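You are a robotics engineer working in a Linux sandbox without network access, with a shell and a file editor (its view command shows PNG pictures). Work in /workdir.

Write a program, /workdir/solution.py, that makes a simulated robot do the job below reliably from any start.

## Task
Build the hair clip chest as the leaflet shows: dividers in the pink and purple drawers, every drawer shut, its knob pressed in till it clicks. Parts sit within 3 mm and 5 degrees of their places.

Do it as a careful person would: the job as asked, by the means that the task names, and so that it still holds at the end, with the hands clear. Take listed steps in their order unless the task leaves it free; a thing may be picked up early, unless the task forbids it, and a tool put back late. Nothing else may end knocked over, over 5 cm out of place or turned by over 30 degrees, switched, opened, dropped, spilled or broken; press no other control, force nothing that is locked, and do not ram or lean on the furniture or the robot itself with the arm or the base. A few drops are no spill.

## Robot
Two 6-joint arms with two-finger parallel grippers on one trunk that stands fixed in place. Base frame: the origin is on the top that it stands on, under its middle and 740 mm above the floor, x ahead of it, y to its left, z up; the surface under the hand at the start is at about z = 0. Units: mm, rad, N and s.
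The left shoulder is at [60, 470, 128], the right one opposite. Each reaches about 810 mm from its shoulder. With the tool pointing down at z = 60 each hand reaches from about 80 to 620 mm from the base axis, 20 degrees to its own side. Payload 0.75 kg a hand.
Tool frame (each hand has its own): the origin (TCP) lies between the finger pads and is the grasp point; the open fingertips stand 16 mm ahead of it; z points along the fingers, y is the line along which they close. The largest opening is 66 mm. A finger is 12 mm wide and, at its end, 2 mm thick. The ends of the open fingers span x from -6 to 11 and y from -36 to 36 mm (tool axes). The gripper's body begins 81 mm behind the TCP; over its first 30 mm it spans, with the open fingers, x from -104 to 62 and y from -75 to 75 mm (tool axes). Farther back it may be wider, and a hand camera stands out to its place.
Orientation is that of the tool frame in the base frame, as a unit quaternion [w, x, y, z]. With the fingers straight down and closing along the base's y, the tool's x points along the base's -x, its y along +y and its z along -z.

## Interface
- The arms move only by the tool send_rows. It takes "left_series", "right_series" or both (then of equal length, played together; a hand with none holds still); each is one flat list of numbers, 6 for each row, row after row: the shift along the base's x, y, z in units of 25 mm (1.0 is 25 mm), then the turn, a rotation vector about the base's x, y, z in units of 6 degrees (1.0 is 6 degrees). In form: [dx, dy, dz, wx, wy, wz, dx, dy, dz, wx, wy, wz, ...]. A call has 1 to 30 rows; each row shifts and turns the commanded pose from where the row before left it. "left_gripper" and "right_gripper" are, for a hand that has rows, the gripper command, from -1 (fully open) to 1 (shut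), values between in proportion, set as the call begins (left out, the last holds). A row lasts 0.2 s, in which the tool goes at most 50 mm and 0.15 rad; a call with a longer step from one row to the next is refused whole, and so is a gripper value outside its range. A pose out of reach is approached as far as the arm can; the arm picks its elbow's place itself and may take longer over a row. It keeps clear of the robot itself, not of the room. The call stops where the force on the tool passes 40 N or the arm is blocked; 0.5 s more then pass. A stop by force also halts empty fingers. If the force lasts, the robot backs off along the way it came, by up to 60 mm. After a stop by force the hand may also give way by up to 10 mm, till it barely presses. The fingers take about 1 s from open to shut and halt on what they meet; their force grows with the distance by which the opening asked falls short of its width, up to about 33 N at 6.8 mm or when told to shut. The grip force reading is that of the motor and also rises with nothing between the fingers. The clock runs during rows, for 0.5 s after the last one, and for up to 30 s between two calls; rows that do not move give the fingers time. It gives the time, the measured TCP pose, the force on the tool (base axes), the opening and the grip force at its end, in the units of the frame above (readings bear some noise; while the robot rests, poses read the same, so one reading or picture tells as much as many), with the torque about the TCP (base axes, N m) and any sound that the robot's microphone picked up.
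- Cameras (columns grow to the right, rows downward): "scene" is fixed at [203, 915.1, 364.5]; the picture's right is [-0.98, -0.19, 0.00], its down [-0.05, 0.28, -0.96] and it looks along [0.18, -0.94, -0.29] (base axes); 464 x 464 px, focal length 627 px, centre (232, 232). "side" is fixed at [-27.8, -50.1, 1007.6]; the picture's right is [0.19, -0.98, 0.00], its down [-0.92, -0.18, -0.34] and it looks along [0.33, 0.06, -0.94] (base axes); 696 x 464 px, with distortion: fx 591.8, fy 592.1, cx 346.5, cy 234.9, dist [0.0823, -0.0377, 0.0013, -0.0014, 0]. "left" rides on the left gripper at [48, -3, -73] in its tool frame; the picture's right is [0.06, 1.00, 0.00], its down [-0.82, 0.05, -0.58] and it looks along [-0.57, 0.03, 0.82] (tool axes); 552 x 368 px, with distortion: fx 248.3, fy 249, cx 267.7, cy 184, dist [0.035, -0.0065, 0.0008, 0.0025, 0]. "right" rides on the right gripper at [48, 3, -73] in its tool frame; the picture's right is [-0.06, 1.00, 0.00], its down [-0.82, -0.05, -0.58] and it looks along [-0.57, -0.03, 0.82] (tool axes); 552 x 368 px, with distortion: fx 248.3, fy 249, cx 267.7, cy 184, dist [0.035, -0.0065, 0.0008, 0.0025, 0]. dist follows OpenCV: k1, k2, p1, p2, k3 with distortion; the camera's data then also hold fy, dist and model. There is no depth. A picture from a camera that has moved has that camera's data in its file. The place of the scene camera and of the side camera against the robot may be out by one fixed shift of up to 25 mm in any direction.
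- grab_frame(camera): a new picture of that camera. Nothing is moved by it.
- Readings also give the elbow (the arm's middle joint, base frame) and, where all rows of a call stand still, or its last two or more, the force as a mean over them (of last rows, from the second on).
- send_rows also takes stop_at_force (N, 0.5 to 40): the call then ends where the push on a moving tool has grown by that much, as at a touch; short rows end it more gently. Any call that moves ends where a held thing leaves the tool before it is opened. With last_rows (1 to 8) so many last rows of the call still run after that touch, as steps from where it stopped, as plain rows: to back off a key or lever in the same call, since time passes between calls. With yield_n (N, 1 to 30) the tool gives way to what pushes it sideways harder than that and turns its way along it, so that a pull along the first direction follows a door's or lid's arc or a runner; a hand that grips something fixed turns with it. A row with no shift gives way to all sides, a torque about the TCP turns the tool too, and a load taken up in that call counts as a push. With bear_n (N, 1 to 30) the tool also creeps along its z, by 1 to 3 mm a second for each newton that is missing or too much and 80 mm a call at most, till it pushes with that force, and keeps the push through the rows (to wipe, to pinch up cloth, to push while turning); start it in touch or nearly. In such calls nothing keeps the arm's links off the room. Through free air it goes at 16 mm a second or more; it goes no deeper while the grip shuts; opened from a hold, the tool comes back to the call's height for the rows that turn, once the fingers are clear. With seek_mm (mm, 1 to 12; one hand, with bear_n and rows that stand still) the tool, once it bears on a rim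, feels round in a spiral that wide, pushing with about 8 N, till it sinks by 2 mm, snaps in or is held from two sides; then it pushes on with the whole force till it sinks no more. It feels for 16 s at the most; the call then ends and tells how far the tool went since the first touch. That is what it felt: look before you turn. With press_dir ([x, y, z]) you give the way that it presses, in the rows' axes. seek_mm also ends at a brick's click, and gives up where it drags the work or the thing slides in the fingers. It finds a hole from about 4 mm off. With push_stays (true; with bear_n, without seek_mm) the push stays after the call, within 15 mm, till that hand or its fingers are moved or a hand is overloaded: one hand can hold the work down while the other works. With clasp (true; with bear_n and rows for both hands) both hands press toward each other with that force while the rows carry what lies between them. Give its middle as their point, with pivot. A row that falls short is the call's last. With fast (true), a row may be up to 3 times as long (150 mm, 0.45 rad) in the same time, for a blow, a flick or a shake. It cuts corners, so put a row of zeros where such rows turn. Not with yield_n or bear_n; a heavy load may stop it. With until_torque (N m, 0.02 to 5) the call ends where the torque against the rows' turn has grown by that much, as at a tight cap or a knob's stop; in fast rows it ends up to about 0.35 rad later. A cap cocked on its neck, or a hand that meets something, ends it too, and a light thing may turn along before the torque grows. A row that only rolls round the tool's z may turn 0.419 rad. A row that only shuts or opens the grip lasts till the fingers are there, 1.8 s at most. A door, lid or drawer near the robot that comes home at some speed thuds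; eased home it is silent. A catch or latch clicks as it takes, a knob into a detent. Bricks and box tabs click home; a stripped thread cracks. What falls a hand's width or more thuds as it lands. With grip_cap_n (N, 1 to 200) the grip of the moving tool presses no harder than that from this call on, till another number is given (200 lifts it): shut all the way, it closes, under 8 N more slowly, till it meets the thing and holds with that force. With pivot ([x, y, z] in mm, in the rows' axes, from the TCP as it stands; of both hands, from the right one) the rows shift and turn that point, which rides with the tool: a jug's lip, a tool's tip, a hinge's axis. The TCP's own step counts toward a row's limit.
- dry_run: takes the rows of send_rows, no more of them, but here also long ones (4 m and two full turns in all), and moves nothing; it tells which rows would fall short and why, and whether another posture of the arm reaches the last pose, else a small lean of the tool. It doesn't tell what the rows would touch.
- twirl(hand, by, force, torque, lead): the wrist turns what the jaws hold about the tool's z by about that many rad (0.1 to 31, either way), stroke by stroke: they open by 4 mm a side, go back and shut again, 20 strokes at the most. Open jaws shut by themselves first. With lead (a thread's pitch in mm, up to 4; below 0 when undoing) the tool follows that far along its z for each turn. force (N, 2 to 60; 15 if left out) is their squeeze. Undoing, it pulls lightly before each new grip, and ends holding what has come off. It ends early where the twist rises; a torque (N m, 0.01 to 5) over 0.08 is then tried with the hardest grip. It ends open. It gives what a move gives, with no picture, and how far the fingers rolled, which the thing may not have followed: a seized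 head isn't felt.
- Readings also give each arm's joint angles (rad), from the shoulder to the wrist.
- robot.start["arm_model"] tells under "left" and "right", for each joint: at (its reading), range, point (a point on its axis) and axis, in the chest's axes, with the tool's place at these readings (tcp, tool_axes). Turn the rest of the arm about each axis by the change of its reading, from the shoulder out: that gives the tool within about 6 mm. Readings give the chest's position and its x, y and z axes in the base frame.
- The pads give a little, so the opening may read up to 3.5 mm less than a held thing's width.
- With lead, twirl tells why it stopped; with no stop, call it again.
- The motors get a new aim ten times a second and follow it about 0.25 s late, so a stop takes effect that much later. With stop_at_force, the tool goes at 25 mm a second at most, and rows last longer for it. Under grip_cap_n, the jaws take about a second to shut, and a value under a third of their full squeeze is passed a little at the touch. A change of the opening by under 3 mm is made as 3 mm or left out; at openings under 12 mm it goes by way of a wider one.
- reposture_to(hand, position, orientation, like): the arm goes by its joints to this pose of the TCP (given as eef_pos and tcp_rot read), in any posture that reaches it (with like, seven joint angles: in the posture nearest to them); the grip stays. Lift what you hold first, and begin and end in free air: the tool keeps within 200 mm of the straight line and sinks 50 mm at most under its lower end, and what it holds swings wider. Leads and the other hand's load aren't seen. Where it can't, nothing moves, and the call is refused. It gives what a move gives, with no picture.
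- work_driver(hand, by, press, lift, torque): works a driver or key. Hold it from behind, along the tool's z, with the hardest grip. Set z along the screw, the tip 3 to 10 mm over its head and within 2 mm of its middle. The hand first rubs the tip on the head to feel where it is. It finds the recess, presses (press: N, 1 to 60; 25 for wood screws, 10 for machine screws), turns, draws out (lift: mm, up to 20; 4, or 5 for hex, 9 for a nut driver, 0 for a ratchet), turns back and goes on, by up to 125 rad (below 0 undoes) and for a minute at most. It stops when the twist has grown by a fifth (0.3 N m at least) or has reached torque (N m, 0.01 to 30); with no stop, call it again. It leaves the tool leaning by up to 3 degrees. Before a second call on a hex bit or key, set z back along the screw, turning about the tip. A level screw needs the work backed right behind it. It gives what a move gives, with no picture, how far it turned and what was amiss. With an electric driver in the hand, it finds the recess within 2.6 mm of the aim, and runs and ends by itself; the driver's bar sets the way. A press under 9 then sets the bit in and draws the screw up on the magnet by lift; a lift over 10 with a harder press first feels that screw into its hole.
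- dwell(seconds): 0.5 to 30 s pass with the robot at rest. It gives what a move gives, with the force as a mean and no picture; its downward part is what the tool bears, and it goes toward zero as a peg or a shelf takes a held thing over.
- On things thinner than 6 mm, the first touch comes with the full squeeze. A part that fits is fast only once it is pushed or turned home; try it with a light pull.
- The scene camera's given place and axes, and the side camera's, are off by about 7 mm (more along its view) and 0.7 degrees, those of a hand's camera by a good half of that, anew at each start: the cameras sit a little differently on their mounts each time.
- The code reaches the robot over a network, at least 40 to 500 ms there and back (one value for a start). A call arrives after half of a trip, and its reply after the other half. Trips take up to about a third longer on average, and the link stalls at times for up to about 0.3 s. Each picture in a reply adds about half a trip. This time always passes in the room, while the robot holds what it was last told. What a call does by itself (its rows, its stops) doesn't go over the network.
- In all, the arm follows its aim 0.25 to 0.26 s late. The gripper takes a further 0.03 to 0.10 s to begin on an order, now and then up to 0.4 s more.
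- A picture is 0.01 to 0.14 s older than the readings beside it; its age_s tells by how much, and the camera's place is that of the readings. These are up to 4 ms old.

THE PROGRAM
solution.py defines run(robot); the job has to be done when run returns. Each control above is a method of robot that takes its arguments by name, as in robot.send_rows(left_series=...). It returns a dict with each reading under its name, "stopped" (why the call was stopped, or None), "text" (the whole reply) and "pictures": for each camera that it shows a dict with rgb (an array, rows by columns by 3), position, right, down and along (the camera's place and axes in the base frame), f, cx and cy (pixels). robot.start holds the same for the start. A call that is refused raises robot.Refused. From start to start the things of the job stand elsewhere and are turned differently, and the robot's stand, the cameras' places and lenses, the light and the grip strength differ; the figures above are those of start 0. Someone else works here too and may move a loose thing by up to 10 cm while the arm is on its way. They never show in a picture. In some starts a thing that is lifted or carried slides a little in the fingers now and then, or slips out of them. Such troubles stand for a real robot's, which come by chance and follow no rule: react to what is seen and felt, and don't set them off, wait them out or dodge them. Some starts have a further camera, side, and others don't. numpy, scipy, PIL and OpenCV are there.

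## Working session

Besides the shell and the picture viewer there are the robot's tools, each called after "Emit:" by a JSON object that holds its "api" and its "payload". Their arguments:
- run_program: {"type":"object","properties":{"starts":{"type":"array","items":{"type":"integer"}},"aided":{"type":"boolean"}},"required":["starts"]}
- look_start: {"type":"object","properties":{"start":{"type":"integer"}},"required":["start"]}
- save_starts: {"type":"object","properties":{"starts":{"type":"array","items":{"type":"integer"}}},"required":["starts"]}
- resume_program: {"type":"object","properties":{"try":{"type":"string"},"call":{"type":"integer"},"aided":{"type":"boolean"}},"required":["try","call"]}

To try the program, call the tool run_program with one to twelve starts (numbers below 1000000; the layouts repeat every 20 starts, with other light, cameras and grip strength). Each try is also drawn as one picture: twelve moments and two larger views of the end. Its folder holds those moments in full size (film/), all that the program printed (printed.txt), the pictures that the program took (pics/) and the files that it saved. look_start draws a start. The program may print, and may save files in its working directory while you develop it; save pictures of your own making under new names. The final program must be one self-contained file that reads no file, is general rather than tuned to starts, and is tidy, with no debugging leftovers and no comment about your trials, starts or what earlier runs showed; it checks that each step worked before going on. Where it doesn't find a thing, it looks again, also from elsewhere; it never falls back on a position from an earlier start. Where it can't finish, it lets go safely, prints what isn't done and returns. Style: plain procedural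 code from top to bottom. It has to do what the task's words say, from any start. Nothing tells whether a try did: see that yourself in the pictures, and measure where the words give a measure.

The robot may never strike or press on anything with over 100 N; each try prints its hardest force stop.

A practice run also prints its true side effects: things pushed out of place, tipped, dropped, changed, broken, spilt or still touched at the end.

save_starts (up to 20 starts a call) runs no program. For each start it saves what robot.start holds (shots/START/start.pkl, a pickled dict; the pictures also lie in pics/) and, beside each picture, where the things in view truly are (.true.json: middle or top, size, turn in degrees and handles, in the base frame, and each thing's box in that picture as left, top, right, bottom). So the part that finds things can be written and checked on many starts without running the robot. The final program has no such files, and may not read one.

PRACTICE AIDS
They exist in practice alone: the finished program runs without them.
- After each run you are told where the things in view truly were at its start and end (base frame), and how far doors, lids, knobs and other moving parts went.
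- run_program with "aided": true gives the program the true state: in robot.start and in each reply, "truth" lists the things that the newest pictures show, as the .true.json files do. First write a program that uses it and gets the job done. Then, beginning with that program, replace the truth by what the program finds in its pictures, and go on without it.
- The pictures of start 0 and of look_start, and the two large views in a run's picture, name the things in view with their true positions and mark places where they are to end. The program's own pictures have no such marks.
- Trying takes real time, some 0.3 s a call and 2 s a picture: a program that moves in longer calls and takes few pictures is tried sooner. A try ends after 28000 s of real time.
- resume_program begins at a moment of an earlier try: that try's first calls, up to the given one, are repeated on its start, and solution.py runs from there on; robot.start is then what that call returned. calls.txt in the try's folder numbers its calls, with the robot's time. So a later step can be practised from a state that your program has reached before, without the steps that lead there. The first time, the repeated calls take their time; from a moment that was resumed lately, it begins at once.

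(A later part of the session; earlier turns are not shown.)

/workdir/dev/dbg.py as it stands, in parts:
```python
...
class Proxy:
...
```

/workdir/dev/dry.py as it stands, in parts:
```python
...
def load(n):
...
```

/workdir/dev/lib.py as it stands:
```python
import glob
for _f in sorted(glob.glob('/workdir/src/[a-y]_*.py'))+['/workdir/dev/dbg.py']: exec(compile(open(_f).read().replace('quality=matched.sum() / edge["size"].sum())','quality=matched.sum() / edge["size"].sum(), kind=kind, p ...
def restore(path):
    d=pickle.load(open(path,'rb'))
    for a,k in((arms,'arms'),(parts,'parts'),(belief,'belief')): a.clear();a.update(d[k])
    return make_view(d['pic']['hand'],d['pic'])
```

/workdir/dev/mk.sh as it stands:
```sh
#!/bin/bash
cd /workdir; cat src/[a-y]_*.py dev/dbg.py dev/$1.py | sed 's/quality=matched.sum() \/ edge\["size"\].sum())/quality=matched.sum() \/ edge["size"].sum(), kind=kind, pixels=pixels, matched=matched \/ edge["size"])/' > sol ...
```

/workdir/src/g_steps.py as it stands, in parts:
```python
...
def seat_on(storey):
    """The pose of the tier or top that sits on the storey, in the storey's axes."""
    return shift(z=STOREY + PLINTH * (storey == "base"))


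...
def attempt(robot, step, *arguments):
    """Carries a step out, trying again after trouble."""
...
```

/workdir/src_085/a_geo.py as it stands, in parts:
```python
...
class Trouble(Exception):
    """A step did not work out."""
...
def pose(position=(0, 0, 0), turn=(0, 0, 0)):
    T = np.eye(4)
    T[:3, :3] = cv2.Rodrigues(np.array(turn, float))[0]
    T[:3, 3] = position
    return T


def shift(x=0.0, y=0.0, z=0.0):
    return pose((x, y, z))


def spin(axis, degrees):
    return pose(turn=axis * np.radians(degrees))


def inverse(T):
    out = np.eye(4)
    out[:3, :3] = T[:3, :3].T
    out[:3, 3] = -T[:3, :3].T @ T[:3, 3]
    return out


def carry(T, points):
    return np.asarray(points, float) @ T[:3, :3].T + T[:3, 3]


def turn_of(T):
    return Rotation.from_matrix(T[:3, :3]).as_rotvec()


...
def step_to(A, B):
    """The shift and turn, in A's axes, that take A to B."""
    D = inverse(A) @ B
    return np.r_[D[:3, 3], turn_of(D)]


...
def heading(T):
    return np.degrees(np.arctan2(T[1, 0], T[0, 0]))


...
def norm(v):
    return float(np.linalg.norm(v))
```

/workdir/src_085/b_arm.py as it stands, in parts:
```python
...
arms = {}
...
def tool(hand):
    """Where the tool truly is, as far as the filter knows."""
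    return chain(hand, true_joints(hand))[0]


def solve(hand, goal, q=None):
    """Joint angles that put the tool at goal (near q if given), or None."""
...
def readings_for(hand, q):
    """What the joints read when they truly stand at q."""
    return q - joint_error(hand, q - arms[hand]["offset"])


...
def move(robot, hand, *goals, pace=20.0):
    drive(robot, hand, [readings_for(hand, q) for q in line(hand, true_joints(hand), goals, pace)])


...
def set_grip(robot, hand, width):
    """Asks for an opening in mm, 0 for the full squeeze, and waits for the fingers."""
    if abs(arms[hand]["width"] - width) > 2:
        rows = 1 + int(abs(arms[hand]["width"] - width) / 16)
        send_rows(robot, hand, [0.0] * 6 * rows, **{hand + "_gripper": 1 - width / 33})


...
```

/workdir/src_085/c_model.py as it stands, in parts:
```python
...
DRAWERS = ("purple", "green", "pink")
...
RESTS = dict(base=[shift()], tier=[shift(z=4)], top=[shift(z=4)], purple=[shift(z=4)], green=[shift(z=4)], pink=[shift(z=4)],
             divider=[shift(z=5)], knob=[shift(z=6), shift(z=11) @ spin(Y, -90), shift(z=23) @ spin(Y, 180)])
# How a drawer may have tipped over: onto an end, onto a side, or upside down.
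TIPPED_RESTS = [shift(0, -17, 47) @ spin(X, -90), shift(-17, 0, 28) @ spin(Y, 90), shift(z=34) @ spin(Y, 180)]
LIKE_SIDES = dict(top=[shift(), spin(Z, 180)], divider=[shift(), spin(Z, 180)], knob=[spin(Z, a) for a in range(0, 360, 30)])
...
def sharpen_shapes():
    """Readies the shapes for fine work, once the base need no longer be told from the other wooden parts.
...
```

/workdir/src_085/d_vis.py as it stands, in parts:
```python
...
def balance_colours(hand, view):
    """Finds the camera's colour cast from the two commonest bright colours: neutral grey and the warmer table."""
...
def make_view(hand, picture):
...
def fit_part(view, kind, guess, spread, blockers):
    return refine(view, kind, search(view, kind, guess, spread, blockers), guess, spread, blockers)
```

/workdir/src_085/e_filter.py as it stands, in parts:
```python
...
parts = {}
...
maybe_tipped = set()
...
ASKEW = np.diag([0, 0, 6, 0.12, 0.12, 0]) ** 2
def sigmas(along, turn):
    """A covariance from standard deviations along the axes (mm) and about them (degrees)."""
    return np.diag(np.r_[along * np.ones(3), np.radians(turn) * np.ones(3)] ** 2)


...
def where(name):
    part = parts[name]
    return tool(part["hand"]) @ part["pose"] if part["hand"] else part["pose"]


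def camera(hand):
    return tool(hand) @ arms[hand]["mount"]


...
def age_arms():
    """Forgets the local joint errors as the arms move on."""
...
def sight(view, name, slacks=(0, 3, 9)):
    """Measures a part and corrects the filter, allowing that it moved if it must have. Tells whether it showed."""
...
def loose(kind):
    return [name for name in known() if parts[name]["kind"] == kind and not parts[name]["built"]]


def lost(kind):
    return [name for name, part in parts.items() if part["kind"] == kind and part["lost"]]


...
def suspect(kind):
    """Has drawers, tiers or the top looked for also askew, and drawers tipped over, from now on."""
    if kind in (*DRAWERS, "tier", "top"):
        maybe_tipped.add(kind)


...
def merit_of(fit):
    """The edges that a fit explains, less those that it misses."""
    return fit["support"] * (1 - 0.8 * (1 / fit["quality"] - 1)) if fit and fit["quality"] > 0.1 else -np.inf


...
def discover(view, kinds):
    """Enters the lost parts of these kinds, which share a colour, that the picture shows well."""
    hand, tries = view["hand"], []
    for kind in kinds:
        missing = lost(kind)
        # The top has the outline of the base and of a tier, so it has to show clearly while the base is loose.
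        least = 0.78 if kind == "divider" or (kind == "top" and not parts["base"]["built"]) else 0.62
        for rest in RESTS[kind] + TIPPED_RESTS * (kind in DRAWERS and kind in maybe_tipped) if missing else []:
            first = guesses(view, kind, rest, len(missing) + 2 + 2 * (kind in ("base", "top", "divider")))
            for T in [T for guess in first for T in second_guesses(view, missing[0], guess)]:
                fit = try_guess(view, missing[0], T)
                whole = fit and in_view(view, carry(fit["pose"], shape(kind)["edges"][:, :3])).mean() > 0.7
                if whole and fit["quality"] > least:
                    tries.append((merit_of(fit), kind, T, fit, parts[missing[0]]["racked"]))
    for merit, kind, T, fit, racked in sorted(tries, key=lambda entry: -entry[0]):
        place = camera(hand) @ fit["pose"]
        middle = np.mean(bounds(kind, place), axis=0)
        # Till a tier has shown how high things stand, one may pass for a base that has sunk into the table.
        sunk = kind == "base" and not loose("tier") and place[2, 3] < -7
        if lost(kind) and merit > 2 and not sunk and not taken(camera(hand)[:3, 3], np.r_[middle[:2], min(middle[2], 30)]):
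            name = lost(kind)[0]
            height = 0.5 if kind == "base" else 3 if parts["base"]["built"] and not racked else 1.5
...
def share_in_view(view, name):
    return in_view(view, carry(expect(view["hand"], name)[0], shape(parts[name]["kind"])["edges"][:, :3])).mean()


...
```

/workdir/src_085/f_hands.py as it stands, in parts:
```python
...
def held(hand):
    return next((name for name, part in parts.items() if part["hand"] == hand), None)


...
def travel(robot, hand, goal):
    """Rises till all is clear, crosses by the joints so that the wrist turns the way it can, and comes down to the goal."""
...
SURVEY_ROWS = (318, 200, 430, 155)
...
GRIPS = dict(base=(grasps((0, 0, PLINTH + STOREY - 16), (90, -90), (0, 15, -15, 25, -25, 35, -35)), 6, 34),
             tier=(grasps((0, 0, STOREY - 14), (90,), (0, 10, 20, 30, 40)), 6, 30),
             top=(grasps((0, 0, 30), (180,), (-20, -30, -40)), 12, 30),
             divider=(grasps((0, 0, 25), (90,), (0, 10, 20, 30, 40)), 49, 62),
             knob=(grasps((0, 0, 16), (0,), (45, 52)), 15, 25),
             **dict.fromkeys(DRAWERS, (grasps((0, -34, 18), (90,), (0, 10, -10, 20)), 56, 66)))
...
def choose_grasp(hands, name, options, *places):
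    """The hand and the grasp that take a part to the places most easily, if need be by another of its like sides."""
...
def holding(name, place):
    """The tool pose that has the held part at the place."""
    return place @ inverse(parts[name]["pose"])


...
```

```bash
cd /workdir; python3 - <<'E'
import glob,os,re,json
from PIL import Image,ImageDraw
F={int(os.path.basename(f).split('_')[0]):f for f in glob.glob('runs/085_start305/pics/*_left.png')}
N=[n for n in sorted(F) if 310<n<=358];print(N)
for n in N:
    j=json.load(open(F[n][:-3]+'json'));print(n,[round(x) for x in j['position']],[round(x,2) for x in j['along']])
pick=N[:3]+N[-7:-4]+[350,356,447]
sheet=Image.new('RGB',(3*500,3*333))
for k,n in enumerate(pick):
    sheet.paste(Image.open(F[n]).convert('RGB').resize((500,333)),(k%3*500,k//3*333));ImageDraw.Draw(sheet).text((k%3*500+4,k//3*333+4),str(n),fill='yellow')
sheet.save('v/t305.png')
E
cat src/d_vis.py | sed -n 195,295p
```

```text
[331, 333, 336, 338, 340, 342, 344, 346, 348, 350, 352, 356, 358]
331 [348, 204, 326] [0.61, -0.02, -0.79]
333 [427, 290, 280] [0.62, -0.01, -0.79]
336 [402, 290, 317] [0.61, -0.0, -0.79]
338 [312, 288, 319] [0.6, -0.01, -0.8]
340 [417, 293, 308] [0.62, -0.0, -0.79]
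342 [400, 292, 318] [0.61, 0.0, -0.79]
344 [410, 295, 320] [0.62, -0.0, -0.79]
346 [398, 293, 318] [0.61, -0.0, -0.79]
348 [403, 294, 342] [0.62, -0.0, -0.79]
350 [465, 306, 185] [0.61, -0.1, -0.78]
352 [464, 307, 199] [0.61, -0.09, -0.79]
356 [465, 305, 147] [0.6, -0.11, -0.79]
358 [465, 305, 161] [0.6, -0.11, -0.79]
            shows = inside(shape(kind)["boxes"], strip - 0.3 * face)
            for other, place in blockers:
                shows &= ~hidden(shape(other)["boxes"], inverse(place)[:3, 3], carry(inverse(place) @ T, strip))
            facing[~shows, k] = np.minimum(facing[~shows, k], 0)
        E, facing = E[facing.max(1) > 0.05], facing[facing.max(1) > 0.05]
    onto_face = -np.where(facing[:, :1] > facing[:, 1:], E[:, 6:9], E[:, 3:6])
    pixels, J = pixel_jacobian(view, T, E[:, :3])
    tangents = project(view, carry(T, E[:, :3] + 0.1 * unit(np.cross(E[:, 3:6], E[:, 6:9])))) - pixels
    normals = unit(tangents[:, ::-1] * (-1, 1))
    normals *= np.where((np.einsum("nij,nj->ni", J[..., :3], onto_face) * normals).sum(1) > 0, -1, 1)[:, None]
    # A drawer is brighter on top than on its shaded inner faces; lit says on which side of the edge the top lies.
    inner = (kind in DRAWERS) & (np.abs(E[:, :2]) < (26, 45)).all(1) & (E[:, 5] + E[:, 8] > 0.5)
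    lit = inner * np.where(onto_face[:, 2] < -0.5, -1, 1)
    return dict(points=E[:, :3], pixels=pixels, normals=normals, J=J, rim=facing.min(1) < 0, line=E[:, 10].astype(int),
                lit=lit, size=np.minimum(np.linalg.norm(tangents, axis=1) * 10 * E[:, 9] / 6, 1),
                tinted=(E[:, 2] > PLINTH + 0.1) | (kind != "base"))


def edge_maps(view, sigma):
    """For each of eight directions, how near each pixel is to an edge across that direction."""
    if "edges" not in view:
        gx, gy = cv2.Sobel(view["smooth"], -1, 1, 0) / 8, cv2.Sobel(view["smooth"], -1, 0, 1) / 8
        xx, xy, yy = (gx * gx).sum(2), (gx * gy).sum(2), (gy * gy).sum(2)
        across = [np.sqrt(np.abs(xx * c * c + 2 * xy * c * s + yy * s * s))
                  for c, s in ((np.cos(a), np.sin(a)) for a in np.arange(8) * np.pi / 8)]
        view["edges"] = [np.where(view["free"], np.clip((across[k] - 1.3 * across[(k + 4) % 8] - 0.6) / 4, 0, 1), 0.15)
                         for k in range(8)]
    if ("edges", sigma) not in view:
        view["edges", sigma] = np.vstack([blur(image, sigma) for image in view["edges"]])
    return view["edges", sigma]


def search(view, kind, T, spread, blockers):
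    """Narrows a wide guess (T, with covariance spread) down by rounds of random tries."""
    rng = np.random.default_rng(0)
    height, width = view["free"].shape
    tint = np.where(view["free"], colour_mask(view, COLOUR[kind]), 0.5)
    for _ in range(9):
        edge = outline(view, kind, T, blockers)
        if len(edge["points"]) < 12:
            break
        some = rng.permutation(len(edge["points"]))[:140]
        pixels, normals, J, rim, tinted, lit = (edge[key][some]
                                                for key in ("pixels", "normals", "J", "rim", "tinted", "lit"))
        scatter = np.sqrt(np.einsum("nij,jk,nik->", J, spread, J) / len(J) / 2)
        if scatter < 0.8:
            break
        sigma = 1.0 if scatter < 3 else 2.0 if scatter < 8 else 4.0
        tries = rng.standard_normal((1500, 6)) @ np.linalg.cholesky(spread).T
        at = np.clip(pixels + np.einsum("nij,kj->kni", J, tries), 0, (width - 1, height - 1))
        layer = np.round(np.arctan2(normals[:, 1], normals[:, 0]) / np.pi * 8) % 8 * height
        score = sample(edge_maps(view, sigma), at + np.c_[0 * layer, layer]).mean(1) * (1 + sigma / 2)
        soft = blur(tint, sigma)
        score += (sample(soft, at - normals * sigma) * tinted).mean(1)
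        score -= (sample(soft, at + normals * (1 + 1.5 * sigma)) * rim * tinted).mean(1) * 0.7
        if lit.any():
            grey = blur(view["smooth"].mean(2), sigma)
            score += (np.tanh((sample(grey, at - normals * sigma) - sample(grey, at + normals * sigma)) / 8) * lit).mean(1)
        best = tries[np.argsort(-score)[:25]]
        T, spread = nudge(T, best[:8].mean(0)), np.cov(best.T) + 0.1 * spread
    return T


def refine(view, kind, T, guess, spread, blockers):
    """Draws the part's edges onto those of the picture. Returns the fit, or None if too little shows."""
    tint, prior = colour_mask(view, COLOUR[kind]), np.linalg.inv(spread)
    image, inset = (60 * np.minimum(view["chroma"][..., :1], 0.85), 3) if kind == "knob" else (view["smooth"], 1.5)
    for reach in (3, 2.5, 2, 1.5, 1.5):
        edge = outline(view, kind, T, blockers)
        pixels, normals = edge["pixels"], edge["normals"]
        if len(pixels) < 12:
            return None
        fine, change = edge_offsets(image, pixels, normals, reach)
        coloured = sample(tint, pixels[:, None] + normals[:, None] * (fine[..., None] - inset))
        coloured = np.where(edge["tinted"][:, None] & (kind != "divider"), np.minimum(1.0, 0.1 + 2 * coloured), 1.0)
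        if kind == "knob":
            coloured *= 1 - sample(tint, pixels[:, None] + normals[:, None] * (fine[..., None] + 2.5))
        within, beyond = (sample(view["smooth"], pixels[:, None] + normals[:, None] * (fine[..., None] + s)).sum(2)
                          for s in (-1, 1))
        merit = np.clip(change / 8 - 0.2, 0, 1) * coloured * ((within - beyond) * edge["lit"][:, None] >= 0)
        best = (merit * np.exp(-0.5 * (fine / (0.7 * reach)) ** 2)).argmax(1)[:, None]
        miss, merit = np.take_along_axis(fine, best, 1)[:, 0], np.take_along_axis(merit, best, 1)[:, 0]
        A, step = np.einsum("ni,nij->nj", normals, edge["J"]), np.zeros(6)
        if kind == "knob":
            # Brass glints, so its colour gives the edge, and that lies a little off all round.
            share = 0.85 * merit / (merit.sum() + 1e-6)
            A, miss = 0.6 * (A - share @ A), 0.6 * (miss - share @ miss)
        noise = np.where(edge["tinted"], 0.35, 1.5)
        for _ in range(4):
            weight = merit * edge["size"] / (1 + ((miss - A @ step) / (0.25 * reach)) ** 2) / noise ** 2
            step = np.linalg.solve(A.T @ (A * weight[:, None]) + prior, A.T @ (weight * miss) + prior @ step_to(T, guess))
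        T, miss = nudge(T, step), miss - A @ step
    matched = np.minimum(4 * merit, 1) * np.exp(-0.5 * (miss / 0.6) ** 2) * edge["size"]
    weight /= 1 + np.bincount(edge["line"], weight)[edge["line"]] * (A[:, :3] ** 2).sum(1) * LINE_ERROR ** 2
    U, strength, V = np.linalg.svd(A * np.sqrt(weight)[:, None], full_matrices=False)
    return dict(pose=T, rows=strength[:, None] * V, miss=U.T @ (np.sqrt(weight) * miss), support=matched.sum(),
                quality=matched.sum() / edge["size"].sum())


def fit_part(view, kind, guess, spread, blockers):
    return refine(view, kind, search(view, kind, guess, spread, blockers), guess, spread, blockers)
```

View /workdir/v/t305.png

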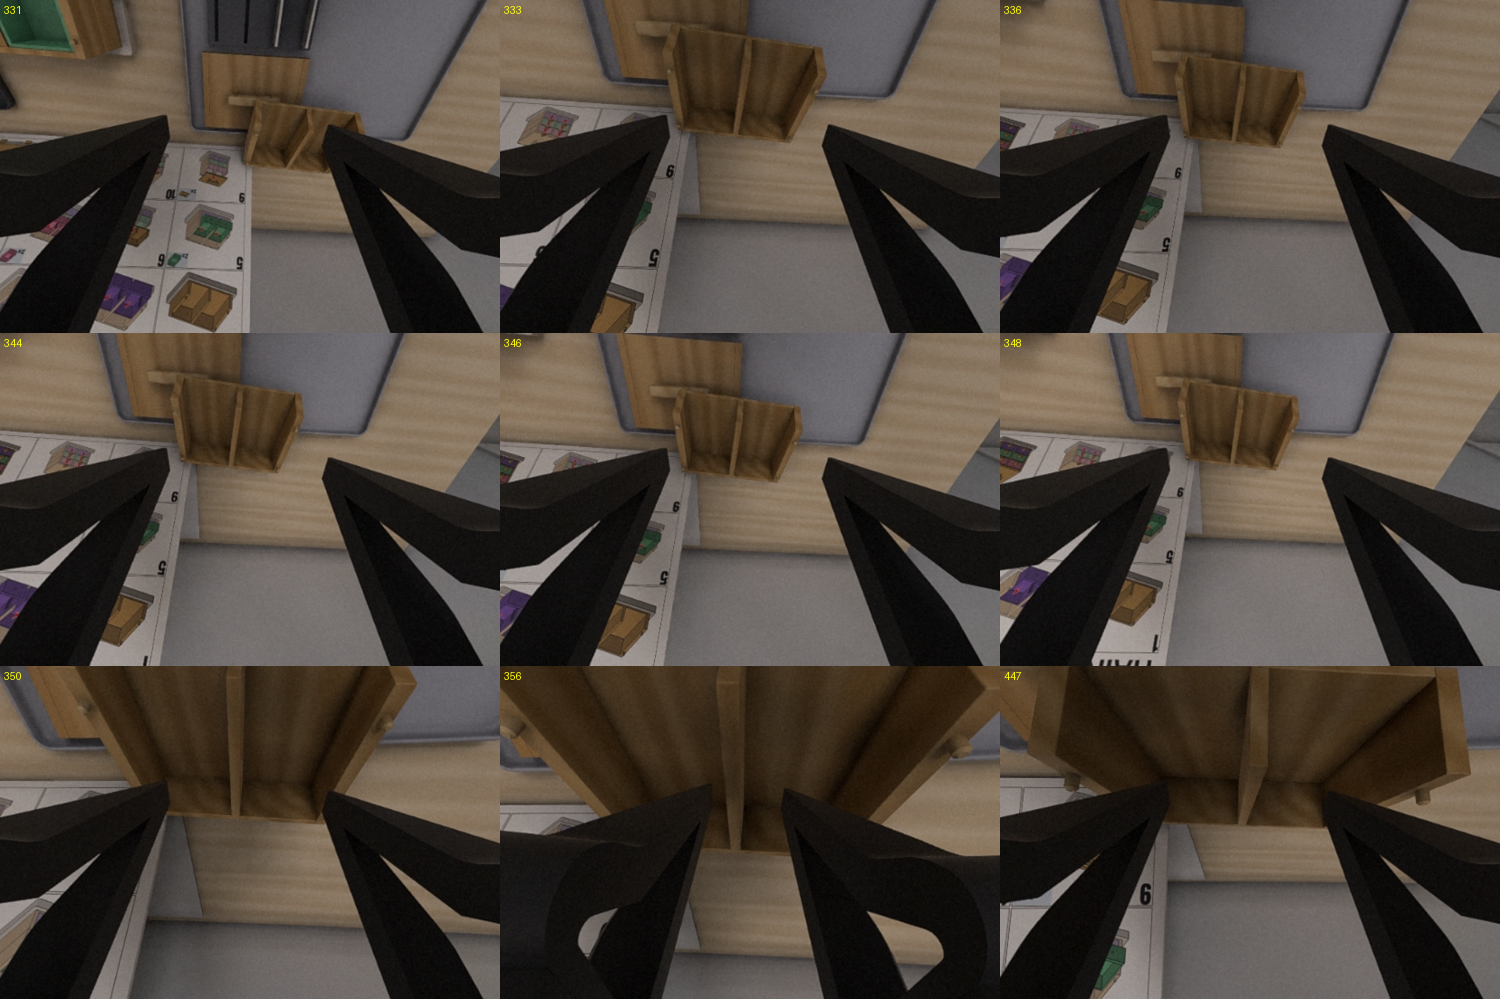

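```bash
cd /workdir; cat > dev/k46.py <<'E'
import os,sys,json
os.environ['OMP_NUM_THREADS']=os.environ['OPENBLAS_NUM_THREADS']='1'
exec(open('/workdir/dev/lib.py').read())
log=note=lambda *a:None
sharpen_shapes()
restore('runs/084_start283/0147.pkl')
def pic(n):
    j=json.load(open('runs/085_start305/pics/%03d_left.json'%n));j['rgb']=cv2.imread('runs/085_start305/pics/%03d_left.png'%n)[:,:,::-1].copy()
    C=np.eye(4);C[:3,:3]=np.array([j['right'],j['down'],j['along']]).T;C[:3,3]=j['position'];return j,pose(C[:3,3],turn_of(C))
balance_colours('left',pic(0)[0])
def show(W): return 'at %s pitch %.1f roll %.1f head %.1f'%(carry(W,(0,0,23)).round(1),np.degrees(np.arcsin(W[2,1])),np.degrees(np.arcsin(W[2,0])),heading(W))
ims=[]
for n,w in ((333,66),(348,66),(350,66),(352,66),(356,30),(358,30),(388,30),(447,66),(534,66)):
    j,C=pic(n);arms['left']['width']=w;v=make_view('left',j);res=[]
    for pitch in (-10,-20,-30):
      for dx in (-8,0,8):
        W=shift(508+dx,293,43)@spin(Z,-94)@spin(X,pitch)@shift(z=-23);T=inverse(C)@W
        for sp in (9,3):
            f=fit_part(v,'tier',T,sigmas(sp,sp/2),[]);T=f['pose']
        res.append((merit_of(f),f))
    m,f=max(res,key=lambda r:r[0]);print(n,'q%.2f n%.0f'%(f['quality'],f['support']),show(C@f['pose']))
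    im=np.clip(j['rgb']*1.6,0,255).astype(np.uint8)
    for p,q in zip(f['pixels'],f['matched']): cv2.circle(im,(int(round(p[0])),int(round(p[1]))),1,(0,255,0) if q>.4 else (255,0,0),-1)
    ims.append(im[:230])
cv2.imwrite('v/f305.png',np.vstack([np.hstack(ims[k:k+3]) for k in (0,3,6)])[:,:,::-1])
E
python3 dev/k46.py
```

```text
333 q0.87 n189 at [516.  283.1  48.8] pitch -23.3 roll 2.1 head -95.8
348 q0.89 n146 at [519.4 279.9  50.5] pitch -23.4 roll 2.1 head -95.9
350 q0.87 n168 at [511.4 288.8  47.1] pitch -22.7 roll 2.1 head -95.4
352 q0.86 n172 at [512.  288.3  47.5] pitch -22.6 roll 2.1 head -95.5
356 q0.77 n119 at [509.1 290.1  46.7] pitch -22.5 roll 2.1 head -95.2
358 q0.78 n137 at [509.9 289.7  46.8] pitch -22.6 roll 2.1 head -95.4
388 q0.82 n124 at [508.8 290.3  47.1] pitch -22.5 roll 2.1 head -95.3
447 q0.77 n140 at [506.  287.   50.5] pitch -22.9 roll 2.1 head -95.9
534 q0.85 n168 at [508.3 288.5  49.5] pitch -22.7 roll 2.0 head -95.6
```

View /workdir/v/f305.png

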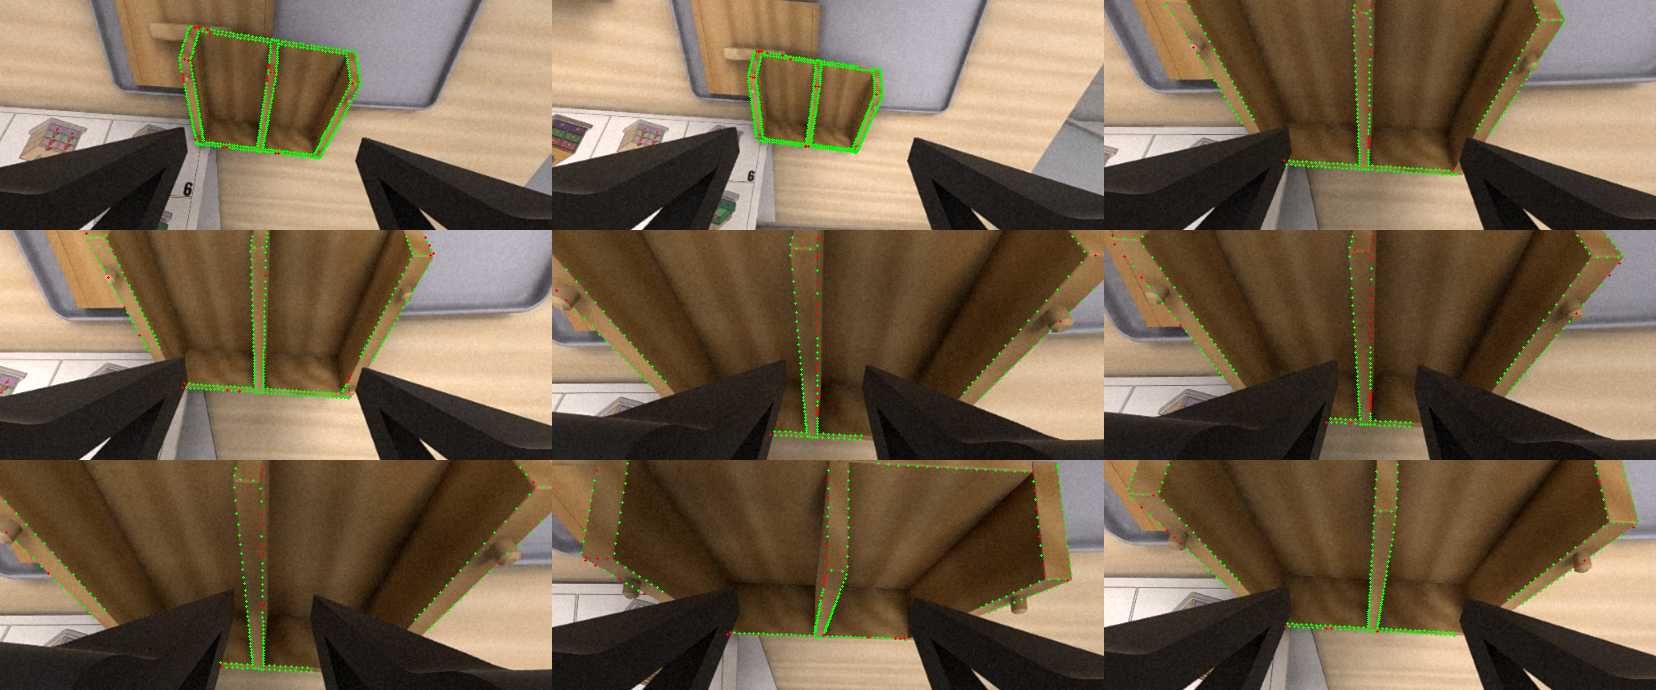

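```bash
cd /workdir; cat > dev/k47.py <<'E'
import os,sys,json,copy
os.environ['OMP_NUM_THREADS']=os.environ['OPENBLAS_NUM_THREADS']='1'
exec(open('/workdir/dev/lib.py').read())
log=note=lambda *a:None
sharpen_shapes()
restore('runs/084_start283/0147.pkl')
def pic(n):
    j=json.load(open('runs/085_start305/pics/%03d_left.json'%n));j['rgb']=cv2.imread('runs/085_start305/pics/%03d_left.png'%n)[:,:,::-1].copy()
    C=np.eye(4);C[:3,:3]=np.array([j['right'],j['down'],j['along']]).T;C[:3,3]=j['position'];return j,pose(C[:3,3],turn_of(C))
balance_colours('left',pic(0)[0])
def show(W): return 'at %s pitch %.1f roll %.1f head %.1f'%(carry(W,(0,0,23)).round(1),np.degrees(np.arcsin(W[2,1])),np.degrees(np.arcsin(W[2,0])),heading(W))
W=shift(508,293,43)@spin(Z,-94)@spin(X,-22)@spin(Y,-3)@shift(z=-23)
Q={}
for n,w in ((333,66),(336,66),(340,66),(342,66),(344,66),(346,66),(348,66),(350,66),(356,30)):
    j,C=pic(n);arms['left']['width']=w;v=make_view('left',j);T=inverse(C)@shift(5,-6,4)@W
    for sp in (9,3): T=fit_part(v,'tier',T,sigmas(sp,sp/3),[])['pose']
    Q[n]=(j,w,readings_for('left',solve('left',W@inverse(T)@inverse(arms['left']['mount']))))
def see(n):
    j,w,q=Q[n];arms['left'].update(width=w,q=q);age_arms();return make_view('left',j)
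S=copy.deepcopy((arms,parts,belief))
mode=sys.argv[1]
if mode=='wide': ASKEW=np.diag([0,0,12,0.22,0.22,0])**2
if mode=='rests': RESTS['tier']=RESTS['tier']+[shift(z=22)@spin(a,s) for a in (X,Y) for s in (20,-20)]
for n in (333,336,340,342,344,346,348):
    for a,b in zip((arms,parts,belief),copy.deepcopy(S)): a.clear();a.update(b)
    parts['tier 1'].update(built=True,pose=where('base')@seat_on('base'));parts['tier 2']['lost']=True;maybe_tipped.add('tier')
    t=time.time();discover(see(n),['tier']);t=time.time()-t
    if parts['tier 2']['lost']: print(mode,n,'not found %.1fs'%t);continue
    s=show(where('tier 2'))
    G=choose_grasp(['left'],'tier 2',GRIPS['tier'][0],where('tier 1')@seat_on('tier 1'))[1]
    print(mode,n,'%.1fs'%t,s,G is not None,sight(see(350),'tier 2'),sight(see(356),'tier 2'),show(where('tier 2')))
E
for m in now wide rests; do python3 dev/k47.py $m > /tmp/k47_$m.txt 2>&1 & done; wait; cat /tmp/k47_*.txt
```

```text
now 333 not found 1.4s
now 336 1.4s at [506.5 293.3  41.1] pitch -22.2 roll 2.7 head -92.9 True True True at [507.3 293.1  41.5] pitch -22.2 roll 2.7 head -92.9
now 340 not found 2.6s
now 342 not found 1.5s
now 344 2.8s at [506.5 293.3  41.1] pitch -22.2 roll 2.7 head -92.9 True True True at [507.3 293.1  41.5] pitch -22.2 roll 2.7 head -92.9
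now 346 2.7s at [512.5 296.5  30.5] pitch -16.2 roll 5.5 head -94.3 True False False at [512.5 296.5  30.5] pitch -16.2 roll 5.5 head -94.3
now 348 1.8s at [512.1 296.3  29.9] pitch -15.5 roll 5.7 head -94.3 True False False at [512.1 296.3  29.9] pitch -15.5 roll 5.7 head -94.3
rests 333 7.9s at [508.  293.   43.1] pitch -22.0 roll 2.8 head -92.9 True True True at [508.2 293.   43.1] pitch -22.0 roll 2.7 head -92.9
rests 336 8.5s at [508.3 292.8  43.4] pitch -21.9 roll 2.8 head -92.9 True True True at [508.3 292.9  43.3] pitch -22.0 roll 2.8 head -92.9
rests 340 4.9s at [508.3 293.2  43.3] pitch -21.9 roll 2.7 head -92.9 True True True at [508.4 293.2  43.3] pitch -21.9 roll 2.7 head -92.9
rests 342 4.8s at [508.  293.   43.1] pitch -22.0 roll 2.8 head -92.9 True True True at [508.2 293.   43. ] pitch -22.0 roll 2.7 head -92.9
rests 344 5.1s at [508.3 293.2  43.3] pitch -21.9 roll 2.7 head -92.9 True True True at [508.4 293.2  43.2] pitch -22.0 roll 2.7 head -92.9
rests 346 4.8s at [508.3 292.8  43.5] pitch -21.9 roll 2.9 head -92.9 True True True at [508.3 292.9  43.3] pitch -21.9 roll 2.8 head -92.9
rests 348 4.8s at [508.2 293.2  43.2] pitch -21.9 roll 2.7 head -92.9 True True True at [508.3 293.1  43.2] pitch -22.0 roll 2.7 head -92.9
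wide 333 2.3s at [507.5 293.1  42.5] pitch -22.1 roll 2.8 head -92.9 True True True at [507.8 293.1  42.5] pitch -22.1 roll 2.7 head -92.9
wide 336 2.9s at [507.5 293.1  42.4] pitch -22.1 roll 2.7 head -92.9 True True True at [507.9 293.1  42.5] pitch -22.1 roll 2.7 head -92.9
wide 340 not found 1.3s
wide 342 2.3s at [507.5 293.1  42.4] pitch -22.0 roll 2.7 head -92.9 True True True at [508.  293.1  42.6] pitch -22.1 roll 2.7 head -92.9
wide 344 1.1s at [507.5 293.1  42.4] pitch -22.1 roll 2.7 head -92.9 True True True at [507.9 293.1  42.5] pitch -22.1 roll 2.7 head -92.9
wide 346 1.5s at [507.5 293.1  42.4] pitch -22.1 roll 2.7 head -92.9 True True True at [507.9 293.1  42.5] pitch -22.1 roll 2.7 head -92.9
wide 348 2.0s at [507.5 293.1  42.4] pitch -22.0 roll 2.7 head -92.9 True True True at [507.9 293.1  42.5] pitch -22.1 roll 2.7 head -92.9
```

```bash
cd /workdir; nproc; sed -n 28,38p src/c_model.py; python3 - <<'E'
p='src/c_model.py'
s=open(p).read()
import re
old=[l for l in s.splitlines(True) if l.startswith('TIPPED_RESTS')][0]
s=s.replace(old,old+'''# A dropped tier may lie with one side up on another part.
PROPPED_RESTS = [shift(z=22) @ spin(axis, tilt) for axis in (X, Y) for tilt in (20, -20)]
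MISHAP_RESTS = dict(dict.fromkeys(DRAWERS, TIPPED_RESTS), tier=PROPPED_RESTS, top=[])
''')
open(p,'w').write(s)
p='src/e_filter.py'
s=open(p).read()
old='RESTS[kind] + TIPPED_RESTS * (kind in DRAWERS and kind in maybe_tipped) if missing else []:'
assert old in s
s=s.replace(old,'RESTS[kind] + (MISHAP_RESTS[kind] if kind in maybe_tipped else []) if missing else []:')
old='"""Has drawers, tiers or the top looked for also askew, and drawers tipped over, from now on."""'
assert old in s
s=s.replace(old,'"""Has drawers, tiers or the top looked for also askew, tipped over or propped up from now on."""')
old='    if kind in (*DRAWERS, "tier", "top"):\n        maybe_tipped'
assert old in s
s=s.replace(old,'    if kind in MISHAP_RESTS:\n        maybe_tipped')
open(p,'w').write(s)
E
grep -n maybe_tipped src/*.py | cut -c1-150
cat > dev/k48.py <<'E'
import os,sys,json,copy,random
os.environ['OMP_NUM_THREADS']=os.environ['OPENBLAS_NUM_THREADS']='1'
exec(open('/workdir/dev/lib.py').read())
cv2.setNumThreads(0)
log=note=lambda *a:None
sharpen_shapes()
def one(f):
    out=[]
    for rests in ([],PROPPED_RESTS):
        v=restore(f)
        if not parts['base']['built'] or camera(v['hand'])[2,3]<190 or lost('tier') or held('left') or held('right'): return None
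        MISHAP_RESTS['tier']=rests;maybe_tipped.add('tier')
        old={n:(where(n),share_in_view(v,n)) for n in loose('tier')}
        if not old: return None
        for n in old: parts[n]['lost']=True
        t=time.time();discover(v,['tier']);t=time.time()-t
        good=bad=0;B=[]
        for n in loose('tier'):
            e=min((step_to(T,where(n)) for T,_ in old.values()),key=lambda e:norm(e[:3]))
            if norm(e[:3])<12 and norm(e[3:])<0.08: good+=1
            else: bad+=1;B.append((e*[1,1,1,57,57,57]).round())
        out.append((sum(s>0.7 for _,s in old.values()),good,bad,round(t,1),B))
    return f,out
F=[f for r in ('08[0134]*',) for f in glob.glob('runs/%s/0*.pkl'%r)];random.seed(1);random.shuffle(F);print(len(F))
import multiprocessing as mp
t0=time.time();R=[]
with mp.Pool(os.cpu_count()) as P:
    for r in P.imap_unordered(one,F):
        if r:R.append(r)
        if time.time()-t0>150:break
print(len(R))
for k in (0,1): print(np.sum([r[1][k][:4] for r in R],0),max(r[1][k][3] for r in R))
for r in R:
    if r[1][0][2] or r[1][1][2]: print(r)
E
timeout 300 python3 dev/k48.py | cut -c1-260 | head -40
```

```text
2
             + [(-3.1, 3.1, -3.1, 3.1, 6, 6.5), (-2.5, 2.5, -2.5, 2.5, 6, 20), (-1, 1, -1, 1, 0, 6)])
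COLOUR = dict(base="wood", tier="wood", top="wood", divider="white", purple="purple", green="green", pink="pink",
              knob="brass", rack=None)
COUNTS = dict(base=1, tier=2, top=1, purple=2, green=2, pink=2, divider=4, knob=6)
# How each kind may rest: on the table, on a tray or in a rack; a knob also lying or on its head.
RESTS = dict(base=[shift()], tier=[shift(z=4)], top=[shift(z=4)], purple=[shift(z=4)], green=[shift(z=4)], pink=[shift(z=4)],
             divider=[shift(z=5)], knob=[shift(z=6), shift(z=11) @ spin(Y, -90), shift(z=23) @ spin(Y, 180)])
# How a drawer may have tipped over: onto an end, onto a side, or upside down.
TIPPED_RESTS = [shift(0, -17, 47) @ spin(X, -90), shift(-17, 0, 28) @ spin(Y, 90), shift(z=34) @ spin(Y, 180)]
LIKE_SIDES = dict(top=[shift(), spin(Z, 180)], divider=[shift(), spin(Z, 180)], knob=[spin(Z, a) for a in range(0, 360, 30)])
shapes = {}
src/e_filter.py:11:maybe_tipped = set()
src/e_filter.py:259:        maybe_tipped.add(kind)
src/e_filter.py:341:    spread += np.outer(ray, ray) * (doubt[2] + 4) / ray[2] ** 2 + ASKEW * (parts[name]["kind"] in maybe_tipped)
src/e_filter.py:366:        for rest in RESTS[kind] + (MISHAP_RESTS[kind] if kind in maybe_tipped else []) if missing else []:
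src/e_filter.py:381:            spread = sigmas(np.array([40, 40, height]), np.array([0.2, 0.2, 30])) + ASKEW * (kind in maybe_tipped)
src/g_steps.py:544:    for state in (arms, parts, belief, strays, racks, maybe_tipped, shapes, sounds):
1345
37
[12.   9.   4.  49.1] 2.7
[ 12.    9.    5.  246.4] 10.8
('runs/080_start173/0380.pkl', [(np.int64(1), 0, 1, 2.1, [array([-3., -4.,  4., -0.,  7., -0.])]), (np.int64(1), 0, 1, 9.2, [array([-2., -3.,  8., -0.,  6., -0.])])])
('runs/083_start290/0169.pkl', [(np.int64(0), 0, 1, 2.7, [array([ -1.,   2.,  -1.,   0.,  -0., 179.])]), (np.int64(0), 0, 1, 8.8, [array([ -1.,   2.,  -1.,   0.,  -0., 179.])])])
('runs/080_start173/0373.pkl', [(np.int64(1), 0, 1, 2.2, [array([-3., -4.,  4., -0.,  7.,  0.])]), (np.int64(1), 0, 1, 9.1, [array([-3., -4.,  4., -0.,  7.,  0.])])])
('runs/081_start172/0491.pkl', [(np.int64(0), 0, 0, 1.0, []), (np.int64(0), 0, 1, 7.8, [array([-105.,   28.,  -73.,  -69.,   -9.,  151.])])])
('runs/080_start173/0361.pkl', [(np.int64(1), 0, 1, 2.0, [array([-4., -5.,  6., -0.,  6., -0.])]), (np.int64(1), 0, 1, 10.0, [array([-3., -5.,  7., -0.,  6., -0.])])])
```

```bash
cd /workdir; python3 - <<'E'
p='src/e_filter.py'
s=open(p).read()
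old='''                if whole and fit["quality"] > least:
'''
assert old in s
s=s.replace(old,'''                if whole and fit["quality"] > least + 0.1 * (kind == "tier" and rest[2, 2] < 0.99):
''')
open(p,'w').write(s)
E
cat > dev/x16.py <<'E'
open('/workdir/dev/x16.py').close()
_run,_pick=run,pick
N=[0];K=[0]
OFF=[(55,60),(0,80),(50,20),(-10,70),(45,45),(20,75)]
def pick(robot,hand,name,*a):
    _pick(robot,hand,name,*a)
    if name.startswith('tier'):
        log('== picked',name,parts[name]['origin'][:3].ravel(),robot.n)
        N[0]+=1
        if N[0]<=2:
            dx,dy=OFF[(2*K[0]+N[0]-1)%6];p=where('top')[:3,3]
            travel(robot,hand,holding(name,shift(p[0]+dx,p[1]+dy,48)@spin(Z,-92)))
            set_grip(robot,hand,30);move(robot,hand,shift(z=45)@tool(hand));set_grip(robot,hand,0)
            log('== staged',dx,dy);raise Trouble('staged drop')
def build(robot,to_do):
    attempt(robot,survey,SURVEY_ROWS[:1]);K[0]=int(abs(heading(where('base')))//40)%3
    attempt(robot,place_base)
    n=attempt(robot,put_on,'tier','base');attempt(robot,check_on,n,'base');print('tier on')
class Halt(BaseException): pass
_look=look
def look(robot,hand):
    if robot.n>200: raise Halt
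    return _look(robot,hand)
def run(robot):
    try:_run(Proxy(robot))
    except Halt: print('cut short')
E
bash dev/mk.sh x16
```

```text
(no output)
```

Emit:
{"api": "run_program", "payload": {"starts": [305,301,303,297], "aided": true}}

```text
start 305: the program ran to its end; ended at 307 s after 133 calls; force stops 0; side effects: none; picture: runs/086_start305/film.png
truly, at the start (base frame, mm): clip chest base middle [362.0, 29.0, 32.0], turned -142.0 degrees; chest tier middle [307.0, 385.0, 27.0], turned -90.0 degrees; chest tier middle [439.0, 385.0, 27.0], turned -90.0 degrees; chest top middle [454.0, 228.0, 22.0], turned -90.0 degrees; purple chest drawer middle [434.0, -249.0, 21.0], turned -87.0 degrees; white drawer divider middle [366.0, 283.0, 19.0], turned 0.0 degrees; purple chest drawer middle [309.0, -170.0, 21.0], turned -87.0 degrees; white drawer divider middle [366.0, 248.0, 19.0], turned 0.0 degrees; green chest drawer middle [319.0, -342.0, 21.0], turned -87.0 degrees; green chest drawer middle [429.0, -163.0, 21.0], turned -87.0 degrees; pink chest drawer middle [314.0, -256.0, 21.0], turned -87.0 degrees; white drawer divider middle [366.0, 213.0, 19.0], turned 0.0 degrees; pink chest drawer middle [438.0, -335.0, 21.0], turned -87.0 degrees; white drawer divider middle [366.0, 178.0, 19.0], turned 0.0 degrees; drawer knob middle [275.0, 270.0, 16.0], turned 90.0 degrees; drawer knob middle [275.0, 230.0, 16.0], turned 90.0 degrees
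truly, at the end (base frame, mm): clip chest base middle [354.0, -2.0, 32.0], turned -90.0 degrees; chest tier middle [354.0, -2.0, 80.0], turned -90.0 degrees; chest tier middle [439.0, 385.0, 27.0], turned -90.0 degrees; chest top middle [454.0, 228.0, 22.0], turned -90.0 degrees; purple chest drawer middle [434.0, -249.0, 21.0], turned -87.0 degrees; white drawer divider middle [366.0, 283.0, 19.0], turned 0.0 degrees; purple chest drawer middle [309.0, -170.0, 21.0], turned -87.0 degrees; white drawer divider middle [366.0, 248.0, 19.0], turned 0.0 degrees; green chest drawer middle [319.0, -342.0, 21.0], turned -87.0 degrees; green chest drawer middle [429.0, -163.0, 21.0], turned -87.0 degrees; pink chest drawer middle [314.0, -256.0, 21.0], turned -87.0 degrees; white drawer divider middle [366.0, 213.0, 19.0], turned 0.0 degrees; pink chest drawer middle [438.0, -335.0, 21.0], turned -87.0 degrees; white drawer divider middle [366.0, 178.0, 19.0], turned 0.0 degrees; drawer knob middle [275.0, 270.0, 16.0], turned 90.0 degrees; drawer knob middle [275.0, 230.0, 16.0], turned 90.0 degrees
Trouble: staged drop
Trouble: staged drop
tier on

start 301: the program ran to its end; ended at 428 s after 158 calls; force stops 0; side effects: none; picture: runs/086_start301/film.png
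truly, at the start (base frame, mm): clip chest base middle [383.0, 27.0, 32.0], turned -76.0 degrees; chest tier middle [307.0, 385.0, 27.0], turned -90.0 degrees; chest tier middle [439.0, 385.0, 27.0], turned -90.0 degrees; chest top middle [454.0, 228.0, 22.0], turned -90.0 degrees; purple chest drawer middle [431.0, -227.0, 21.0], turned -89.0 degrees; white drawer divider middle [366.0, 283.0, 19.0], turned 0.0 degrees; purple chest drawer middle [309.0, -143.0, 21.0], turned -89.0 degrees; white drawer divider middle [366.0, 248.0, 19.0], turned 0.0 degrees; green chest drawer middle [312.0, -315.0, 21.0], turned -89.0 degrees; green chest drawer middle [429.0, -141.0, 21.0], turned -89.0 degrees; pink chest drawer middle [311.0, -229.0, 21.0], turned -89.0 degrees; white drawer divider middle [366.0, 213.0, 19.0], turned 0.0 degrees; pink chest drawer middle [432.0, -313.0, 21.0], turned -89.0 degrees; white drawer divider middle [366.0, 178.0, 19.0], turned 0.0 degrees; drawer knob middle [275.0, 270.0, 16.0], turned 90.0 degrees; drawer knob middle [275.0, 230.0, 16.0], turned 90.0 degrees
truly, at the end (base frame, mm): clip chest base middle [345.0, 1.0, 32.0], turned -90.0 degrees; chest tier middle [486.0, 115.0, 33.0], turned -95.0 degrees; chest tier middle [344.0, 1.0, 80.0], turned -90.0 degrees; chest top middle [452.0, 227.0, 22.0], turned -90.0 degrees; purple chest drawer middle [431.0, -227.0, 21.0], turned -89.0 degrees; white drawer divider middle [366.0, 283.0, 19.0], turned 0.0 degrees; purple chest drawer middle [309.0, -143.0, 21.0], turned -89.0 degrees; white drawer divider middle [366.0, 248.0, 19.0], turned 0.0 degrees; green chest drawer middle [312.0, -315.0, 21.0], turned -89.0 degrees; green chest drawer middle [429.0, -141.0, 21.0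], turned -89.0 degrees; pink chest drawer middle [311.0, -229.0, 21.0], turned -89.0 degrees; white drawer divider middle [366.0, 213.0, 19.0], turned 0.0 degrees; pink chest drawer middle [432.0, -313.0, 21.0], turned -89.0 degrees; white drawer divider middle [366.0, 178.0, 19.0], turned 0.0 degrees; drawer knob middle [275.0, 270.0, 16.0], turned 90.0 degrees; drawer knob middle [275.0, 230.0, 16.0], turned 90.0 degrees
Trouble: staged drop
Trouble: staged drop
tier on

start 303: the program ran to its end; ended at 451 s after 163 calls; force stops 0; side effects: none; picture: runs/086_start303/film.png
truly, at the start (base frame, mm): clip chest base middle [403.0, 18.0, 32.0], turned -83.0 degrees; chest tier middle [307.0, 385.0, 27.0], turned -90.0 degrees; chest tier middle [439.0, 385.0, 27.0], turned -90.0 degrees; chest top middle [454.0, 228.0, 22.0], turned -90.0 degrees; purple chest drawer middle [426.0, -240.0, 21.0], turned -95.0 degrees; white drawer divider middle [366.0, 283.0, 19.0], turned 0.0 degrees; purple chest drawer middle [314.0, -144.0, 21.0], turned -95.0 degrees; white drawer divider middle [366.0, 248.0, 19.0], turned 0.0 degrees; green chest drawer middle [299.0, -316.0, 21.0], turned -95.0 degrees; green chest drawer middle [434.0, -155.0, 21.0], turned -95.0 degrees; pink chest drawer middle [307.0, -230.0, 21.0], turned -95.0 degrees; white drawer divider middle [366.0, 213.0, 19.0], turned 0.0 degrees; pink chest drawer middle [419.0, -326.0, 21.0], turned -95.0 degrees; white drawer divider middle [366.0, 178.0, 19.0], turned 0.0 degrees; drawer knob middle [275.0, 270.0, 16.0], turned 90.0 degrees; drawer knob middle [275.0, 230.0, 16.0], turned 90.0 degrees
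truly, at the end (base frame, mm): clip chest base middle [345.0, -4.0, 32.0], turned -90.0 degrees; chest tier middle [553.0, 246.0, 53.0], turned -98.0 degrees; chest tier middle [345.0, -4.0, 80.0], turned -90.0 degrees; chest top middle [454.0, 228.0, 22.0], turned -90.0 degrees; purple chest drawer middle [426.0, -240.0, 21.0], turned -95.0 degrees; white drawer divider middle [366.0, 283.0, 19.0], turned 0.0 degrees; purple chest drawer middle [314.0, -144.0, 21.0], turned -95.0 degrees; white drawer divider middle [366.0, 248.0, 19.0], turned 0.0 degrees; green chest drawer middle [299.0, -316.0, 21.0], turned -95.0 degrees; green chest drawer middle [434.0, -155.0, 21.0], turned -95.0 degrees; pink chest drawer middle [307.0, -230.0, 21.0], turned -95.0 degrees; white drawer divider middle [366.0, 213.0, 19.0], turned 0.0 degrees; pink chest drawer middle [419.0, -326.0, 21.0], turned -95.0 degrees; white drawer divider middle [366.0, 178.0, 19.0], turned 0.0 degrees; drawer knob middle [275.0, 270.0, 16.0], turned 90.0 degrees; drawer knob middle [275.0, 230.0, 16.0], turned 90.0 degrees
Trouble: staged drop
Trouble: staged drop
tier on

start 297: the program ran to its end; ended at 332 s after 149 calls; force stops 0; side effects: none; picture: runs/086_start297/film.png
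truly, at the start (base frame, mm): clip chest base middle [402.0, -74.0, 32.0], turned -100.0 degrees; chest tier middle [307.0, 285.0, 27.0], turned -90.0 degrees; chest tier middle [439.0, 285.0, 27.0], turned -90.0 degrees; chest top middle [454.0, 128.0, 22.0], turned -90.0 degrees; purple chest drawer middle [430.0, -373.0, 21.0], turned -89.0 degrees; white drawer divider middle [366.0, 183.0, 19.0], turned 0.0 degrees; purple chest drawer middle [308.0, -290.0, 21.0], turned -89.0 degrees; white drawer divider middle [366.0, 148.0, 19.0], turned 0.0 degrees; green chest drawer middle [312.0, -461.0, 21.0], turned -89.0 degrees; green chest drawer middle [428.0, -287.0, 21.0], turned -89.0 degrees; pink chest drawer middle [310.0, -376.0, 21.0], turned -89.0 degrees; white drawer divider middle [366.0, 113.0, 19.0], turned 0.0 degrees; pink chest drawer middle [432.0, -459.0, 21.0], turned -89.0 degrees; white drawer divider middle [366.0, 78.0, 19.0], turned 0.0 degrees; drawer knob middle [275.0, 170.0, 16.0], turned 90.0 degrees; drawer knob middle [275.0, 130.0, 16.0], turned 90.0 degrees
truly, at the end (base frame, mm): clip chest base middle [340.0, -52.0, 32.0], turned -106.0 degrees; chest tier middle [339.0, -52.0, 80.0], turned -106.0 degrees; chest tier middle [439.0, 286.0, 27.0], turned -90.0 degrees; chest top middle [454.0, 128.0, 22.0], turned -90.0 degrees; purple chest drawer middle [430.0, -373.0, 21.0], turned -89.0 degrees; white drawer divider middle [366.0, 183.0, 19.0], turned 0.0 degrees; purple chest drawer middle [308.0, -290.0, 21.0], turned -89.0 degrees; white drawer divider middle [366.0, 148.0, 19.0], turned 0.0 degrees; green chest drawer middle [312.0, -461.0, 21.0], turned -89.0 degrees; green chest drawer middle [428.0, -287.0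, 21.0], turned -89.0 degrees; pink chest drawer middle [310.0, -376.0, 21.0], turned -89.0 degrees; white drawer divider middle [366.0, 113.0, 19.0], turned 0.0 degrees; pink chest drawer middle [432.0, -459.0, 21.0], turned -89.0 degrees; white drawer divider middle [366.0, 78.0, 19.0], turned 0.0 degrees; drawer knob middle [275.0, 170.0, 16.0], turned 90.0 degrees; drawer knob middle [275.0, 130.0, 16.0], turned 90.0 degrees
Trouble: staged drop
Trouble: staged drop
tier on
```

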